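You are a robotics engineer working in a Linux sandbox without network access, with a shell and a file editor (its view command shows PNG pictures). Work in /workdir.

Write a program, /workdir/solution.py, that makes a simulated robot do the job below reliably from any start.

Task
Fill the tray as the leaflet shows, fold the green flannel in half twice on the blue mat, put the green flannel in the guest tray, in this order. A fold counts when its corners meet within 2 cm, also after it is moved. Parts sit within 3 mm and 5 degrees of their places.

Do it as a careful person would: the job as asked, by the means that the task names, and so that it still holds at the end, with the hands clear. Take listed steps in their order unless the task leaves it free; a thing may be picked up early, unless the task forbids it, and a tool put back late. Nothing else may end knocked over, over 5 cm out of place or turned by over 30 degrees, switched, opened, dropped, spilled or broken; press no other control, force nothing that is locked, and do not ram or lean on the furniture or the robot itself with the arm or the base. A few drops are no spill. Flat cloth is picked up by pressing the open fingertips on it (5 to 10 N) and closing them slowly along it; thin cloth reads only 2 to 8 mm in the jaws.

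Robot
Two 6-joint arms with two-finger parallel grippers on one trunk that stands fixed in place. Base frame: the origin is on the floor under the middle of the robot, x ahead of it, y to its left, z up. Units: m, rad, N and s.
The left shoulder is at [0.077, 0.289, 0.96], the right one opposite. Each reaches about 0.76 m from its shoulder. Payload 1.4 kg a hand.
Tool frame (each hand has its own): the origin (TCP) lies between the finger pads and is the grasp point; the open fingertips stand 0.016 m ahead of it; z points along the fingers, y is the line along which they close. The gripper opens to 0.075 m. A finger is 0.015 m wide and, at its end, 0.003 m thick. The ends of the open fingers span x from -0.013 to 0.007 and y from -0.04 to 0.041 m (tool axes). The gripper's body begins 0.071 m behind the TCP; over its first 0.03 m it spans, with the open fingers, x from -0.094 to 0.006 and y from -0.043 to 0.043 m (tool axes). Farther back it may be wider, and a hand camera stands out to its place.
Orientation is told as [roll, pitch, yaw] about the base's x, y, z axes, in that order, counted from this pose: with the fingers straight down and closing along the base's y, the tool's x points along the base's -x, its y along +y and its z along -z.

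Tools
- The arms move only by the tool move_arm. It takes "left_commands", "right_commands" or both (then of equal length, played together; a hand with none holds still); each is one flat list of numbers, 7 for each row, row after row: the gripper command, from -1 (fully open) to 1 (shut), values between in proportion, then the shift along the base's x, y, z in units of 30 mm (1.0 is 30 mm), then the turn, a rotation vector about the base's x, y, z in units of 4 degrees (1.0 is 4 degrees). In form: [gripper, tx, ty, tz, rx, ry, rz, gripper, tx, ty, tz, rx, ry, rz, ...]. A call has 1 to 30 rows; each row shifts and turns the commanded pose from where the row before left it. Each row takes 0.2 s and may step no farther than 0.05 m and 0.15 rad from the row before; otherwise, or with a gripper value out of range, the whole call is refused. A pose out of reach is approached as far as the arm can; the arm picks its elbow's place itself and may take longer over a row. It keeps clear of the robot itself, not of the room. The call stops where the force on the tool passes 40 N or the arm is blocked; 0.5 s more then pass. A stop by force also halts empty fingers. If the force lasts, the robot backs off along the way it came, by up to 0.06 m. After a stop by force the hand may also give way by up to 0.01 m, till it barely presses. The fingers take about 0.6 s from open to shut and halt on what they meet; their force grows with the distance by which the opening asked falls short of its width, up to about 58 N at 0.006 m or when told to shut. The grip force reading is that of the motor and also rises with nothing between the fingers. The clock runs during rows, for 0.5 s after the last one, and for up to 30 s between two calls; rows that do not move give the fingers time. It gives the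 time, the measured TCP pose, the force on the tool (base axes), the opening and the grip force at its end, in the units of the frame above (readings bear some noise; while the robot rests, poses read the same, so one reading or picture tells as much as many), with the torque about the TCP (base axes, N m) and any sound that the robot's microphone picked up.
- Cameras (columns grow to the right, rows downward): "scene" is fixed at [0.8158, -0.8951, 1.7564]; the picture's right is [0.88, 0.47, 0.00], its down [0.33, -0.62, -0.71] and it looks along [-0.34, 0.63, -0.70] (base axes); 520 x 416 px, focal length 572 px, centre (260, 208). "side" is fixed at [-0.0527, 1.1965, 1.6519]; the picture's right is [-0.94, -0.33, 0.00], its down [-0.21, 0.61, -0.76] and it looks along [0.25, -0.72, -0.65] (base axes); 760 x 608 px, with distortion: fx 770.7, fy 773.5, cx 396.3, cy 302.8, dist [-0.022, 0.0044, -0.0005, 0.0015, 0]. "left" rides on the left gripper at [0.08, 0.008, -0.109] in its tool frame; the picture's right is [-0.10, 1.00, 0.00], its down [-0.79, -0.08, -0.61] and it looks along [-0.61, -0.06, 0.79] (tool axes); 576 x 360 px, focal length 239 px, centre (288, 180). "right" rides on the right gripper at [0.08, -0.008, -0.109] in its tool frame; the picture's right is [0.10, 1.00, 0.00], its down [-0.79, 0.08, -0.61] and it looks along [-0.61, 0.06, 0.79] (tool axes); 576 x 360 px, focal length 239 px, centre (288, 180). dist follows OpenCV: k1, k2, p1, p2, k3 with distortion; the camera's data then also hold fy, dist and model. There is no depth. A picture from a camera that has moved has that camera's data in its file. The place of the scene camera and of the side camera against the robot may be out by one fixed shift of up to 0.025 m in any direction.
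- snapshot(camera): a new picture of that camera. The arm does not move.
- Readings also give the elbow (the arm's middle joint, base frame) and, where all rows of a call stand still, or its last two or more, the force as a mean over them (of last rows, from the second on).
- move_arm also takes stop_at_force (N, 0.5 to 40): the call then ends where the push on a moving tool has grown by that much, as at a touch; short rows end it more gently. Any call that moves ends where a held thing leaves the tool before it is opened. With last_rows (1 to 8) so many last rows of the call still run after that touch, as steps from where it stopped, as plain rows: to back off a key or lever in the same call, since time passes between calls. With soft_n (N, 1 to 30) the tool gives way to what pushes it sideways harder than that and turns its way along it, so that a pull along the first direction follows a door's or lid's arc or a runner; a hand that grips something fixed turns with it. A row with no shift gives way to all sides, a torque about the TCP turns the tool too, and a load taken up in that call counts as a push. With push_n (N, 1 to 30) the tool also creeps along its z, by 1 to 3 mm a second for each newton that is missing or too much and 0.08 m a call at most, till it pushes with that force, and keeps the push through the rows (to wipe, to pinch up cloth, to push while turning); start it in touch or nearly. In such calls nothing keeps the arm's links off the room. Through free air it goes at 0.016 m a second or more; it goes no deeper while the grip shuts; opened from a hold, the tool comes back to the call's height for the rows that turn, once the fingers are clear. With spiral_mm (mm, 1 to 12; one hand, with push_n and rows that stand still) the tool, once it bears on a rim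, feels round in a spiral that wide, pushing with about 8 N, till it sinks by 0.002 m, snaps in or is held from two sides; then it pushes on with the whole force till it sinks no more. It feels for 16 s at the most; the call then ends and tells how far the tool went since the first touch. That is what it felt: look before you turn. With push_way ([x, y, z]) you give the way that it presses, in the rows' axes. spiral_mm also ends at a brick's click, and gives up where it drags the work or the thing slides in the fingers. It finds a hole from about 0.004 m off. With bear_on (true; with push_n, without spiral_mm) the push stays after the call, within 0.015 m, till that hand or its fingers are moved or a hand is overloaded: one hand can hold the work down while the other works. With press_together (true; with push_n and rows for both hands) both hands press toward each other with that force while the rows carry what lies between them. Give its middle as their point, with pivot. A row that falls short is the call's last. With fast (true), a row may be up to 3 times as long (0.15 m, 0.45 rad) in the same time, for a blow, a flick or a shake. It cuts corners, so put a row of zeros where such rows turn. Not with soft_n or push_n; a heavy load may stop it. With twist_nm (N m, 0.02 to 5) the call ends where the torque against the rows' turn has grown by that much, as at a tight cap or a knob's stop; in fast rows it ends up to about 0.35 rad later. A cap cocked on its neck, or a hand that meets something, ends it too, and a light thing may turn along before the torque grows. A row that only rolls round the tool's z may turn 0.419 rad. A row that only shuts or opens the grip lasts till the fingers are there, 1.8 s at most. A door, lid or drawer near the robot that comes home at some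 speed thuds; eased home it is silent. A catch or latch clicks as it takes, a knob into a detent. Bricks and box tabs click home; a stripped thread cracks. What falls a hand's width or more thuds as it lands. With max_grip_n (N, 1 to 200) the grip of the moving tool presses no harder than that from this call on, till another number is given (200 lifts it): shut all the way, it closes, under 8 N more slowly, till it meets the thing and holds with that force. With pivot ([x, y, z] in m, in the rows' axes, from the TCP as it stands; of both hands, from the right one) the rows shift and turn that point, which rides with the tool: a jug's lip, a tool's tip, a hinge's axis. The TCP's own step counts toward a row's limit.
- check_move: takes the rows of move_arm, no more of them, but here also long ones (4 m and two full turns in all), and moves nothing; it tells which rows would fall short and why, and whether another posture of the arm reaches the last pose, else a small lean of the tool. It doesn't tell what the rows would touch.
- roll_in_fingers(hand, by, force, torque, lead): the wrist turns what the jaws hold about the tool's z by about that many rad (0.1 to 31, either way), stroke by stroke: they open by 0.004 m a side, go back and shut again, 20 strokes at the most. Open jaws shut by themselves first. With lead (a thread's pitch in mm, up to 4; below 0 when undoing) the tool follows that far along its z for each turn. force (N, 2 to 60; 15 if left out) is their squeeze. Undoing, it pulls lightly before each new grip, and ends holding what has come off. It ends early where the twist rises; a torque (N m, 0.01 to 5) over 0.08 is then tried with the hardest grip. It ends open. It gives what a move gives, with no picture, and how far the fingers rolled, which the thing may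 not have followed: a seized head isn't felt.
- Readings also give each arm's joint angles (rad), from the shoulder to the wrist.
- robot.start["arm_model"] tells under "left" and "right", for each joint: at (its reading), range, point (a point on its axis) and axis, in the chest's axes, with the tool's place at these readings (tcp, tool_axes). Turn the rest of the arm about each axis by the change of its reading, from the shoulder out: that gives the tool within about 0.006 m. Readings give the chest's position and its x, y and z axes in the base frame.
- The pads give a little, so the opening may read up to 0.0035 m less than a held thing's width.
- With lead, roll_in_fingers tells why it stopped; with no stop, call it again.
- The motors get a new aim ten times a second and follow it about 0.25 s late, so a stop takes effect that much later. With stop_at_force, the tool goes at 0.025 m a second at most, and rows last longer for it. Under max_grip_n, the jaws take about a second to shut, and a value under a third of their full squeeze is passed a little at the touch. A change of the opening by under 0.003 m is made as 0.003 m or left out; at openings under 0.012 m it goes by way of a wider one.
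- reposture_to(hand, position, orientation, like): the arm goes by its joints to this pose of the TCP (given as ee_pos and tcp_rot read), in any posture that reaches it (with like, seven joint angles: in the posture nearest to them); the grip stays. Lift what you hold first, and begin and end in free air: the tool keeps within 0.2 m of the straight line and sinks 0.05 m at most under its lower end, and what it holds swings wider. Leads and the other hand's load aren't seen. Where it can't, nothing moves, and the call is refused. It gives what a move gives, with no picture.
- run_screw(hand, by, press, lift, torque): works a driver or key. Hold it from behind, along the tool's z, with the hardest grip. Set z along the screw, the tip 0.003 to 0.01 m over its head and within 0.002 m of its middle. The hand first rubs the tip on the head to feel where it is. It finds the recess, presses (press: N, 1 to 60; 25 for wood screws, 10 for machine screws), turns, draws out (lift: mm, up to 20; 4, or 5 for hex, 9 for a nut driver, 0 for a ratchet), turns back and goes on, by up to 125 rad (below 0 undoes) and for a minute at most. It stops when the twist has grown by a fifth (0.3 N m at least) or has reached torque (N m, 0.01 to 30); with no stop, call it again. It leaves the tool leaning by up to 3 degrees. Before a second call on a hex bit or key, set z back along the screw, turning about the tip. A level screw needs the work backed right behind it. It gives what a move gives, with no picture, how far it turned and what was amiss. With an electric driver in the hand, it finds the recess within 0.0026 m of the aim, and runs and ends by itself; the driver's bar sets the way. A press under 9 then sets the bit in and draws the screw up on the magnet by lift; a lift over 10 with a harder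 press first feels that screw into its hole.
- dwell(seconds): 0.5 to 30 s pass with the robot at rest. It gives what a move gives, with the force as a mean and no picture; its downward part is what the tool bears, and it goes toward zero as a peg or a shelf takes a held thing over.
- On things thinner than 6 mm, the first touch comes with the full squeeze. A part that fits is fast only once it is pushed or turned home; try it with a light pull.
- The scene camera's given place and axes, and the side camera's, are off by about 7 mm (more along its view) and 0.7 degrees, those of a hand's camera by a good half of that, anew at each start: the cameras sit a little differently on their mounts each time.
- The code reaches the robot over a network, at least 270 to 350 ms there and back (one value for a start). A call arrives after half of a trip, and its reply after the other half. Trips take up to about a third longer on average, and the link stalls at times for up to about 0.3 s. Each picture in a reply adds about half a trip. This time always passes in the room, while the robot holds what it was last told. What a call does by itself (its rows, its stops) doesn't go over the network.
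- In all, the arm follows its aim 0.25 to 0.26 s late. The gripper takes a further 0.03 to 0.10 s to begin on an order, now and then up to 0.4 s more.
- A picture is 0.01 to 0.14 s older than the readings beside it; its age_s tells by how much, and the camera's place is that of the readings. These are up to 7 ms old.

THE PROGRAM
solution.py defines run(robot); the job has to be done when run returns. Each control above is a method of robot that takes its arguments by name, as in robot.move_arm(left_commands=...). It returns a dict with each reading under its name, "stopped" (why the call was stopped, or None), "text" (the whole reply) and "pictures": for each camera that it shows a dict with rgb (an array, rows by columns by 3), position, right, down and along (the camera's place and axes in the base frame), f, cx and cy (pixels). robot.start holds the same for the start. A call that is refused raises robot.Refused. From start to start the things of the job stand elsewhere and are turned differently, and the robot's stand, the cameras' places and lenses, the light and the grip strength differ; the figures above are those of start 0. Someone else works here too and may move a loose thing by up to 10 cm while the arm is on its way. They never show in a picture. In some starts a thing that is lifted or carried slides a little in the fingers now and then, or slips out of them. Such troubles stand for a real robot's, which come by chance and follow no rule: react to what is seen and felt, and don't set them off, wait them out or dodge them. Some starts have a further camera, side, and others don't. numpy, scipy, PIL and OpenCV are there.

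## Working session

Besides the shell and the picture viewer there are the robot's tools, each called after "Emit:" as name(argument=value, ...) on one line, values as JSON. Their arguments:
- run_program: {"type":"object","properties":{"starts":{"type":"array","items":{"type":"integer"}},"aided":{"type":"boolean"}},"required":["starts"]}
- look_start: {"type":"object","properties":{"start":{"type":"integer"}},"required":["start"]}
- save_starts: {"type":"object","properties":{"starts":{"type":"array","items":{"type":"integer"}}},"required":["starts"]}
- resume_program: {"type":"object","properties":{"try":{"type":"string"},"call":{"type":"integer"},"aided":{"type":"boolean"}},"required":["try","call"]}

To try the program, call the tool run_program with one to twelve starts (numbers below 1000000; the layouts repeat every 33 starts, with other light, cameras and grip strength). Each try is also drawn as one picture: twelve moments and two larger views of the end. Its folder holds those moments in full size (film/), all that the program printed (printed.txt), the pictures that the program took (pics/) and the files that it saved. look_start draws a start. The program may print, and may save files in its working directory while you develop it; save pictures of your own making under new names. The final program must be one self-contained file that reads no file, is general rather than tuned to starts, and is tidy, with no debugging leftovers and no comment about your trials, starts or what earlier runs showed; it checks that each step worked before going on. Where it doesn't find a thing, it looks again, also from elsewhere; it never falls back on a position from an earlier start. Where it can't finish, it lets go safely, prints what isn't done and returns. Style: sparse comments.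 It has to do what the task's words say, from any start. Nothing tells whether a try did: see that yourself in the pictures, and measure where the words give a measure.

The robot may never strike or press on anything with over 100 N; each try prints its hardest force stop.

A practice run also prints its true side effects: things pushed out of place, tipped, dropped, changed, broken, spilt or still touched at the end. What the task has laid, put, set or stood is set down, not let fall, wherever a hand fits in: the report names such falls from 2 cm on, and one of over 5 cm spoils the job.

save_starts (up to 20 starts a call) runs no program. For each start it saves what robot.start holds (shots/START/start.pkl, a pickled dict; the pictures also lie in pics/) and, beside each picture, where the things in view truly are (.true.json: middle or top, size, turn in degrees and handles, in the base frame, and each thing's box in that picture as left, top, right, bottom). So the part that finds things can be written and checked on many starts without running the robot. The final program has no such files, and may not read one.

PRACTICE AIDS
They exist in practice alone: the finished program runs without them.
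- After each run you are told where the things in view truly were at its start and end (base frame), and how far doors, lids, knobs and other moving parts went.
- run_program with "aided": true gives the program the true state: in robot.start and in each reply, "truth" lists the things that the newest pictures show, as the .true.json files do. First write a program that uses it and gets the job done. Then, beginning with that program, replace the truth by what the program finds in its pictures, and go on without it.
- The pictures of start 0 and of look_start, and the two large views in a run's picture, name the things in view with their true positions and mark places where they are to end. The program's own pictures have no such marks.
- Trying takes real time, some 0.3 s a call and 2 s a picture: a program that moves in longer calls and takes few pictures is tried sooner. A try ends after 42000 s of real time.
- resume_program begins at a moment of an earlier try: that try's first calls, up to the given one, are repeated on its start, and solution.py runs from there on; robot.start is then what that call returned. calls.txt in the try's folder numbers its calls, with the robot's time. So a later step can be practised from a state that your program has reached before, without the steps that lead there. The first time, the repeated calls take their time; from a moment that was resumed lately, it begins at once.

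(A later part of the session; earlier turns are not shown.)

```bash
cd /workdir && ls && wc -l src/*.py && cat mk.sh
```

```text
__pycache__
mk.sh
pics
runs
shots
solution.py
src
src_v1
src_v2
start0
tools
v
   135 src/cam.py
   411 src/cloth.py
    58 src/dev.py
   418 src/fill.py
   242 src/kin.py
   143 src/outline.py
    38 src/p1.py
    32 src/p2.py
   354 src/parts.py
   186 src/plan.py
    25 src/q0.py
     5 src/q1.py
    20 src/q2.py
    13 src/q3.py
   367 src/rig.py
    30 src/setup.py
   278 src/world.py
    16 src/x1.py
    40 src/x2.py
   180 src/x3.py
    18 src/x3b.py
    42 src/x4.py
    25 src/x5.py
    21 src/x6.py
    24 src/x7.py
    45 src/x_base.py
    62 src/y0.py
    43 src/y1.py
    23 src/y2.py
    34 src/y3.py
    35 src/z0.py
    42 src/z1.py
    20 src/z2.py
    25 src/z3.py
    40 src/z4.py
    45 src/z5.py
   147 src/z6.py
    24 src/z7.py
    56 src/z8.py
  3762 total
#!/bin/bash
# usage: mk.sh part part ... (after the core)
cd /workdir; f=""; for n in kin cam world rig "$@"; do f="$f src/$n.py"; done; cat $f > solution.py; python3 -m py_compile solution.py && wc -l solution.py
```

```bash
cd /workdir && cat src/cloth.py
```

```text
# ---------------------------------------------------------------- handling the flannel

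ACROSS = np.pi / 2
AHEAD, LEFT = np.array([1.0, 0.0]), np.array([0.0, 1.0])
TRAIL_WAY = towards(0.9)
LEAST_LEAN = {'left': 0.0, 'right': 0.35}
ONE_LAYER, FOUR_LAYERS = 0.0057, 0.0098


class Flannel:
    def __init__(self, rig):
        self.rig = rig
        self.left, self.right = rig.arms['left'], rig.arms['right']
        self.mat_corner = rig.world.mat[:2] - MAT_HALF
        self.station = self.choose_station()
        self.folds = 0
        self.tried = []

    def choose_station(self):
        """Where the near right corner is to lie: well on the mat, yet within the right arm's reach."""
        for share in np.linspace(1, 0, 11):
            roomy = np.maximum(self.mat_corner + [0.06, 0.052], [0.295, 0.15])
            tight = np.maximum(self.mat_corner + [0.02, 0.012], [0.295, 0.1])
            spot = tight + share * (roomy - tight)
            if self.pinch_pose(self.right, spot + 0.03, ACROSS, most=0.62):
                break
        return spot

    def floor(self, xy):
        return float(floor_at(xy, self.rig.world.tray))

    def level(self, xy, heading):
        """Whether a pinch there stays on the table or on the floor of the bay."""
        spots = xy + np.array(list(itertools.product((-0.01, 0.01), np.linspace(-0.032, 0.032, 9)))) @ rz(heading)[:2, :2].T
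        floors = floor_at(spots, self.rig.world.tray)
        return floors.min() == floors.max() < TABLE + TRAY_HIGH and spots[:, 0].min() > self.mat_corner[0] - 0.02

    def pinch_pose(self, arm, xy, heading, top=0.005, most=0.77, roll=0.0, width=0.06):
        if not self.level(xy, heading):
            return None
        tip = at(xy - 0.007 * towards(heading) * (arm is self.right), self.floor(xy) + top)
        pose = arm.leaning(tip_pose(tip, rz(heading) @ rx(-roll) @ DOWN), heading, most, 0.06, LEAST_LEAN[arm.hand])
        if pose and arm.reaches(shifted(pose, 0.03 * UP), 0.02) and self.rig.clearance(arm, [arm.joints_for(pose)], width, floor=0) > 0.003:
            return pose
        return None

    def pinch_along(self, arm, xy, way, top=0.005, stray=1.5):
        """A pose that closes as nearly along that way as the arm can, or None."""
        for off in sorted(np.linspace(-stray, stray, 17), key=abs):
            for heading in sorted(wrap(bearing(way) + off + np.array([ACROSS, -ACROSS])), key=lambda h: abs(wrap(h - 1.0))):
                pose = self.pinch_pose(arm, xy, heading, top)
                if pose:
                    return pose
        return None

    def hold(self, arm, tip, heading, toward=None):
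        for back in np.arange(0, 1, 0.05) * np.sign(heading - facing(arm.hand, tip)):
            pose = arm.leaning(tip_pose(tip, tool_rot(heading - back, 0)), toward, least=LEAST_LEAN[arm.hand])
            if pose:
                return pose
        raise Trouble(f'the {arm.hand} arm cannot hold the flannel there')

    def rolled(self, arm, tip, heading, roll):
        """A pose that tilts the pinched ridge about its own length."""
        for lean in np.arange(LEAST_LEAN[arm.hand], 1.2, 0.025):
            pose = tip_pose(tip, rz(heading) @ rx(-roll) @ ry(-lean) @ DOWN)
            if arm.reaches(pose, 0.04):
                return pose
        raise Trouble(f'the {arm.hand} arm cannot hold the flannel there')

    def has_room(self, arm, poses):
        return self.rig.clearance(arm, list(map(arm.joints_for, poses)), floor=TABLE - 0.01, alone=True) > 0.002

    def glide(self, paths, pace, **options):
        for arm, poses in paths.items():
            if not self.has_room(arm, poses):
                raise Trouble(f'the {arm.hand} hand has no room')
        return self.rig.follow({arm.hand: poses for arm, poses in paths.items()}, pace, **options)

    @staticmethod
    def holds(arm):
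        return arm.grip > 0.99 and 0.0007 < arm.opening < 0.035

    def check_hold(self, *arms):
        if not all(map(self.holds, arms)):
            raise Trouble('the flannel is not in the fingers')

    def hover(self, arm, pose, width):
        if pose is None:
            raise Trouble(f'the {arm.hand} hand cannot pinch the flannel where it lies')
        if not self.rig.travel(arm, arm.leaning(shifted(pose, 0.07 * UP)) or pose, opening=width):
            raise Trouble(f'the {arm.hand} hand was stopped on its way')

    def pinch(self, poses, force=7.0, shift=np.zeros(3)):
        """From hovering, press the open fingertips on the cloth and close them slowly."""
        rig = self.rig
        if not rig.follow({arm.hand: [shifted(pose, 0.03 * UP), shifted(pose, 0.014 * UP)] for arm, pose in poses.items()}, 0.02):
            raise Trouble('the fingers were stopped above the flannel')
        presses = {arm: 0.7 * at(pose[0] - arm.pose[0], 0) - (0.003 + force * arm.give(pose)) * UP for arm, pose in poses.items()}
        rig.follow({arm.hand: [shifted(pose, presses[arm])] for arm, pose in poses.items()}, 0.01, rest=1)
        if not self.jaws(poses, 0, 10, shift):
            self.jaws(poses, 0, 1)
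        rig.follow({arm.hand: [shifted(pose, shift + 0.012 * UP)] for arm, pose in poses.items()}, 0.02)
        self.check_hold(*poses)

    def take(self, arm, pose, width=0.058, **options):
        self.hover(arm, pose, width)
        self.pinch({arm: pose}, **options)

    def jaws(self, arms, width, rows, shift=np.zeros(3)):
        return self.rig.send({arm.hand: [shifted(arm.aim, shift * (k + 1) / rows) for k in range(rows)] for arm in arms},
                             {arm.hand: 1 - 2 * np.linspace(arm.opening, width, rows + 1)[1:].clip(0, JAW) / JAW for arm in arms})

    def move(self, tips, headings=None, pace=0.03, toward=None, **options):
        """Take the fingertips through these points, leaning as little as they may; headings are those at the end."""
        chains = {arm: np.array([tip_of(arm.aimed())] + list(points)) for arm, points in tips.items()}
        counts = np.maximum(1, np.ceil(np.max([norm(np.diff(c, axis=0)) for c in chains.values()], 0) / 0.03)).astype(int)
        paths = {}
        for arm, points in chains.items():
            R = arm.aimed()[1]
            upright = turn(cross(R[:, 2], -UP) * np.arccos(min(-R[2, 2], 1)) / max(norm(R[:2, 2]), 1e-9)) @ R
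            first = bearing(-upright[:, 0])
            steps = [a + (b - a) * (k + 1) / n for a, b, n in zip(points, points[1:], counts) for k in range(n)]
            turns = np.linspace(first, (headings or {}).get(arm, first), len(steps) + 1)[1:]
            off = turn_vec(R @ self.hold(arm, points[0], first, toward)[1].T)
            paths[arm] = []
            for k, (tip, heading) in enumerate(zip(steps, turns)):
                pose = self.hold(arm, tip, heading, toward)
                eased = tip_pose(tip, turn(off * max(0, 1 - (k + 1) / 4)) @ pose[1])
                paths[arm].append(eased if arm.reaches(eased, 0.01) else pose)
        return self.glide(paths, pace, **options)

    def carry(self, tips, *arguments, **options):
        arrived = self.move(tips, *arguments, **options)
        self.check_hold(*tips)
        if not arrived:
            raise Trouble('the hands were stopped with the flannel')

    def let_go(self, *arms, width=0.05):
        self.jaws(arms, width, 4)
        self.rise(*arms)

    def rise(self, *arms):
        self.rig.follow({arm.hand: [arm.leaning(shifted(arm.aimed(), 0.07 * UP), margin=0.0) or arm.aimed()] for arm in arms}, 0.025)

    def survey(self, height=0.005, rows=None):
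        """The flannel's outline, looked at from more places if part of it is out of sight."""
        def from_above(y, ahead=0.0):
            for more in (0, 0.04, 0.08):
                with contextlib.suppress(Trouble):
                    tip = [max(self.mat_corner[0] + 0.08, 0.3) + ahead, y + more, TABLE + 0.26]
                    self.rig.travel(self.left, self.hold(self.left, tip, ACROSS), opening=JAW)
                    break
            return self.rig.look(self.left)

        views = [from_above(y) for y in ((self.mat_corner[1] + 0.01, self.station[1] + 0.2) if rows is None else rows)]
        outline = Outline(self.rig.world, views, height)
        for y, ahead in ((0.36, 0.06), (-0.15, 0.0)) if rows is None else ():
            if not outline.found or outline.hidden.mean() > 0.03:
                views.append(from_above(self.mat_corner[1] + y, ahead))
                outline = Outline(self.rig.world, views, height)
        if not outline.found:
            raise Trouble('the flannel is not to be seen')
        return outline

    def both(self, path, span, headings=None, origin=None, **options):
        """Carry both hands side by side; the path gives how far ahead of the station and how high."""
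        x, y = self.station + [0, 0.03] if origin is None else origin
        self.carry({arm: [[x + ahead, y + aside, TABLE + z] for ahead, z in path]
                    for arm, aside in ((self.right, 0), (self.left, span))}, headings, **options)

    # ---- spreading

    def pick(self, corners, top_layer=False):
        """Pinch the first of these places that the left hand reaches; of several layers, the top one."""
        left = self.left
        for corner in corners:
            rim = self.pinch_along(left, corner.tip + (0.022 if corner.square else 0.016) * corner.inward, corner.inward)
            inner = self.pinch_along(left, corner.tip + 0.052 * corner.inward, corner.inward, 0.008 + 0.005 * self.folds, 0.8)
            if rim and not top_layer:
                self.take(left, rim)
                note('picked', self, corner.tip - self.station, corner.square)
                if not inner or left.opening < (ONE_LAYER if corner.square else FOUR_LAYERS):
                    return corner.tip
                self.let_go(left, width=0.058)
            elif not inner:
                continue
            self.take(left, inner, force=5.0)
            note('picked top', self, corner.tip - self.station, corner.square)
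            return corner.tip
        raise Trouble('the flannel lies out of reach')

    def draw_to_station(self):
        """Let the flannel hang from the left hand and trail it over the mat, up to the station."""
        left = self.left
        tip = tip_of(left.aimed())
        path = [at(self.station + along * TRAIL_WAY, TABLE + z) for along, z in ((0.42, 0.43), (0.41, 0.385), (0.02, 0.04), (0, 0.015))]
        self.carry({left: [tip + 0.08 * UP, at((tip + path[0]) / 2, TABLE + 0.38), path[0]]}, {left: bearing(TRAIL_WAY) - ACROSS}, pace=0.035, rest=2)
        self.folds = 0
        self.carry({left: path[1:]})
        self.let_go(left)

    def fetch_corner(self, outline):
        """Trail the flannel by one outermost place after another till its diagonal shows that this was a corner."""
        for _ in range(6):
            def merit(spot):
                return norm(spot - outline.centre) - 0.1 * sum(norm(spot - other) < 0.06 for other in self.tried[-3:])

            grips = outline.grips(merit)
            self.tried.append(grips[0].tip if grips else self.station)
            self.pick(grips, self.folds > 0)
            self.draw_to_station()
            self.tried = [self.station]
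            outline = self.survey()
            note('kite', self, np.ptp(outline.points @ TRAIL_WAY), outline.area / SHEET ** 2)
            if np.ptp(outline.points @ TRAIL_WAY) > 0.375:
                for corner in outline.grips(lambda spot: -spot @ TRAIL_WAY):
                    pose = (corner.tip @ TRAIL_WAY < (outline.points @ TRAIL_WAY).min() + 0.025 and
                            self.pinch_along(self.right, corner.tip + 0.022 * corner.inward, corner.inward))
                    if pose:
                        return self.take(self.right, pose)
        raise Trouble('no corner of the flannel came free')

    def trail(self, span, heading=ACROSS):
        """Let the cloth hang from both hands, then draw it onto the mat so that its lowest part stays behind."""
        self.both([(0.08, 0.35), (-0.03, 0.33)], span, {self.left: ACROSS, self.right: heading}, rest=2)
        self.folds = 0
        self.both([(-0.025, 0.3), (0.04, 0.263), (0.19, 0.115)], span, pace=0.025)

    def put_down(self, arm):
        x, y, _ = tip_of(arm.aimed())
        for ahead in np.arange(0.04, -0.12, -0.02):
            if self.has_room(arm, [self.hold(arm, [x + ahead, y, TABLE + 0.016], ACROSS)]):
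                break
        self.carry({arm: [[x + ahead, y, TABLE + 0.022]]}, {arm: ACROSS})
        self.let_go(arm)

    def spread(self, outline):
        """Get two neighbouring corners into the hands and lay the flannel out by them."""
        self.fetch_corner(outline)
        note('corner taken', self)
        outline = self.survey(rows=self.station[1] + np.array([0.1, 0.26]))
        for attempt in range(4):
            tip = tip_of(self.right.pose)
            diagonal = unit(outline.points[norm(outline.points - tip[:2]).argmax()] - tip[:2])
            grips = outline.grips(lambda spot: -spot[0] if attempt else abs(cross2(diagonal, spot - tip[:2])))
            self.pick([c for c in grips if (0.15 if c.square or attempt else 0.24) < norm(at(c.tip, TABLE) - tip) < 0.335])
            self.trail(0.245, 0.4)
            self.put_down(self.left)
            outline = self.survey(rows=self.station[1] + np.array([0.2, 0.03]))
            note('trailed', self, bool(outline.near_edge()), outline.area / SHEET ** 2)
            if outline.near_edge():
                break
        self.put_down(self.right)
        self.rig.park(self.right)

    def recover(self):
        """Lay down whatever is held, on the mat, and clear the hands."""
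        left, right = self.left, self.right
        with contextlib.suppress(Trouble):
            if self.holds(left) and self.holds(right):
                self.trail(np.clip(norm(tip_of(left.pose) - tip_of(right.pose)), 0.245, 0.28))
                self.put_down(left)
        with contextlib.suppress(Trouble):
            if self.holds(left) and not self.holds(right):
                self.free_hand(right)
                self.rig.park(right)
                self.draw_to_station()
        for arm in (left, right):
            for spot in self.station + np.array([[0.12, 0.06], [0.05, 0.04], [0.0, 0.02]]) + 0.2 * LEFT * (arm is left):
                with contextlib.suppress(Trouble):
                    if self.holds(arm) and tip_of(arm.pose)[2] > TABLE + 0.035:
                        self.carry({arm: [at(spot, TABLE + 0.025)]})
            self.free_hand(arm)
        self.rig.park(right)

    def free_hand(self, arm):
        if arm.grip > -0.3 or tip_of(arm.pose)[2] < TABLE + 0.06:
            self.let_go(arm)

    # ---- folding

    def take_near_corners(self, corners):
        """Pinch both near corners, closing across the near edge."""
        def pose_for(arm, corner):
            ahead, inward = (corner.first, corner.second) if arm is self.right else (corner.second, corner.first)
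            return self.pinch_along(arm, corner.tip + 0.018 * ahead + 0.013 * inward, -left_of(inward) * SIDE[arm.hand], stray=0.4)

        corners = dict(zip((self.right, self.left), corners))
        poses = {arm: pose_for(arm, corner) for arm, corner in corners.items()}
        for arm, pose in poses.items():
            self.hover(arm, all(poses.values()) and pose or None, 0.055)
        for arm, rough in corners.items():
            corner = Outline(self.rig.world, [self.rig.look(arm)], near=rough.tip).corner_near(rough.tip, rough.inward, 0.015)
            poses[arm] = corner and pose_for(arm, corner) or poses[arm]
        self.pinch(poses)
        note('near taken', self)
        if max(arm.opening for arm in poses) > 0.007:
            raise Trouble('a corner is doubled')

    def laid_corners(self, spots, within):
        """Each hand's camera finds the corner that lies below its own."""
        corners = [Outline(self.rig.world, [self.rig.look(arm)], near=spot).corner_near(spot, AHEAD + side * LEFT, within)
                   for arm, spot, side in zip((self.right, self.left), spots, (1, -1))]
        note('laid', self, [c and c.tip for c in corners])
        if None in corners or abs(norm(corners[0].tip - corners[1].tip) - SHEET) > 0.015:
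            return None
        return np.array([c.tip for c in corners])

    def fold_once(self, corners):
        """Lift the near edge, lay the far half down first, and bring the held corners back onto the others."""
        self.take_near_corners(corners)
        arms, span = (self.right, self.left), SHEET - 0.031
        origin = np.array([max(self.mat_corner[0] + 0.045, 0.305), self.station[1] + 0.025])
        headings = dict.fromkeys(arms, ACROSS)
        self.both([(0.08, 0.12)], span, headings, origin)
        for _ in range(3):
            self.both([(0.08, 0.32), (-0.03, 0.32)], span, headings, origin, rest=4)
            self.both([(-0.03, 0.29), (0.03, 0.264), (0.18, 0.119), (0.1, 0.09)], span, headings, origin, pace=0.025)
            below = self.laid_corners(origin + [[-0.005, -0.015], [-0.005, span + 0.014]], 0.05)
            if below is not None and abs(below[0, 0] - below[1, 0]) < 0.025:
                break
        else:
            raise Trouble('the lower half does not lie flat')
        along = unit(below[1] - below[0])
        ahead = -left_of(along)
        spots = below + np.outer([TUNE['xr'], TUNE['xl']], ahead) + np.outer([0.013 + TUNE['yr'], -0.013 + TUNE['yl']], along)

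        def glide(*path):
            self.glide({arm: [self.rolled(arm, at(spot + more * ahead, TABLE + z), bearing(along), TUNE['roll']) for more, z in path]
                        for arm, spot in zip(arms, spots)}, 0.015)

        glide((0.015, 0.045), (0, TUNE['z']))
        self.check_hold(*arms)
        note('down', self, [tip_of(arm.pose) - at(spot, TABLE) for arm, spot in zip(arms, spots)])
        self.folds = 1
        self.jaws(arms, TUNE['open'], 4)
        glide((-0.035, TUNE['z'] + 0.008), (-0.04, TUNE['z'] + 0.026))
        self.rise(*arms)
        self.rig.park(self.right)
        return below

    def reopen(self, quad):
        """Lift the strip's top layer with both hands and lay the flannel out again."""
        along = unit(quad[3] - quad[0])
        ahead = -left_of(along)
        poses = {self.right: self.pinch_along(self.right, quad[0] + 0.06 * ahead + 0.014 * along, ahead, 0.011, 0.5),
                 self.left: self.pinch_along(self.left, quad[3] + 0.06 * ahead - 0.03 * along, ahead, 0.011, 0.5)}
        for arm, pose in poses.items():
            self.hover(arm, all(poses.values()) and pose or None, 0.055)
        self.pinch(poses, 5.0)
        note('reopening', self)
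        self.trail(0.26)
        self.put_down(self.left)
        self.put_down(self.right)
        self.rig.park(self.right)

    def fold_again(self, quad):
        """Turn the strip's left end over onto its right end."""
        left, rig = self.left, self.rig
        ahead = unit(quad[1] - quad[0] + quad[2] - quad[3])
        along = unit(quad[0] - quad[3])
        heading = bearing(left_of(along))
        spot = quad[3] + 0.07 * unit(quad[2] - quad[3]) + 0.02 * along
        self.take(left, self.pinch_pose(left, spot, heading), 0.06, shift=at(0.026 * along, 0))
        note('end taken', self)

        def glide(origin, path, pace):
            self.glide({left: [self.rolled(left, at(origin + y * along, TABLE + z), heading, -roll) for y, z, roll in path]}, pace)

        glide(spot, ((0.026, 0.025, 0), (0.04, 0.065, 0.2), (0.08, 0.1, 0.5)), 0.02)
        self.check_hold(left)
        view = rig.inspect(self.right, at(quad[0] + 0.03 * ahead, TABLE), 0.25)
        rig.park(self.right)
        corner = self.follow_corner(view, quad[0], -along, ahead)
        note('still corner', self, corner, corner - quad[0])
        end = corner + 0.065 * left_of(along) - TUNE['y2'] * along
        glide(end, ((-0.107, 0.115, 0.8), (-0.052, 0.095, 1.0), (-0.012, 0.06, 1.05), (0, 0.036, 1.05)), 0.018)
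        self.check_hold(left)
        note('down2', self, tip_of(left.pose) - at(end, TABLE))
        self.folds = 2
        self.jaws([left], 0.035, 4)
        glide(end, ((0.028, 0.036, 0.95), (0.062, 0.045, 0.85)), 0.01)
        glide(end, ((0.07, 0.11, 0.4),), 0.02)

    def follow_corner(self, view, corner, along, ahead):
        """Where the two edges that met near this corner meet now."""
        outline = Outline(self.rig.world, [view], 0.008, near=corner)
        points = outline.points - corner if outline.found else np.zeros((0, 2))
        u, v = points @ along, points @ ahead
        ends, sides = u[(u < 0.04) & (v > 0.015) & (v < 0.06)], v[(v < 0.03) & (u > 0.03) & (u < 0.08)]
        if min(len(ends), len(sides)) < 10:
            raise Trouble('the strip has shifted')
        return corner + np.median(ends) * along + np.median(sides) * ahead

    def stow(self, quad):
        """Lift the folded flannel by its near edge and trail it into the tray's bay, from right to left."""
        left, tray = self.left, self.rig.world.tray
        ahead = unit(quad[1] - quad[0] + quad[2] - quad[3])
        spot = quad[0] + TUNE['d3'] * unit(quad[3] - quad[0]) + 0.026 * ahead
        self.take(left, self.pinch_pose(left, spot, bearing(left_of(ahead)), 0.011, roll=0.2), JAW, force=8.0, shift=at(0.03 * ahead, 0))
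        note('packet taken', self)
        self.carry({left: [at(spot + x * ahead, TABLE + z) for x, z in ((0.03, 0.045), (0.06, 0.12), (0.08, 0.18))]}, pace=0.02)
        path = ((-0.088, 0.175), (-0.088, 0.135), (-0.045, 0.115), (0.005, 0.065), (0.02, 0.04), (0.024, 0.022))
        points = carry(flat_pose(tray), [(BAY[0] + TUNE['d3'] - 0.072, y, BAY_FLOOR + z) for y, z in path])
        self.carry({left: points[:1]}, {left: tray[2]}, pace=0.025, rest=2)
        note('over bay', self)
        self.carry({left: points[1:]}, pace=0.015)
        self.let_go(left, width=0.06)
```

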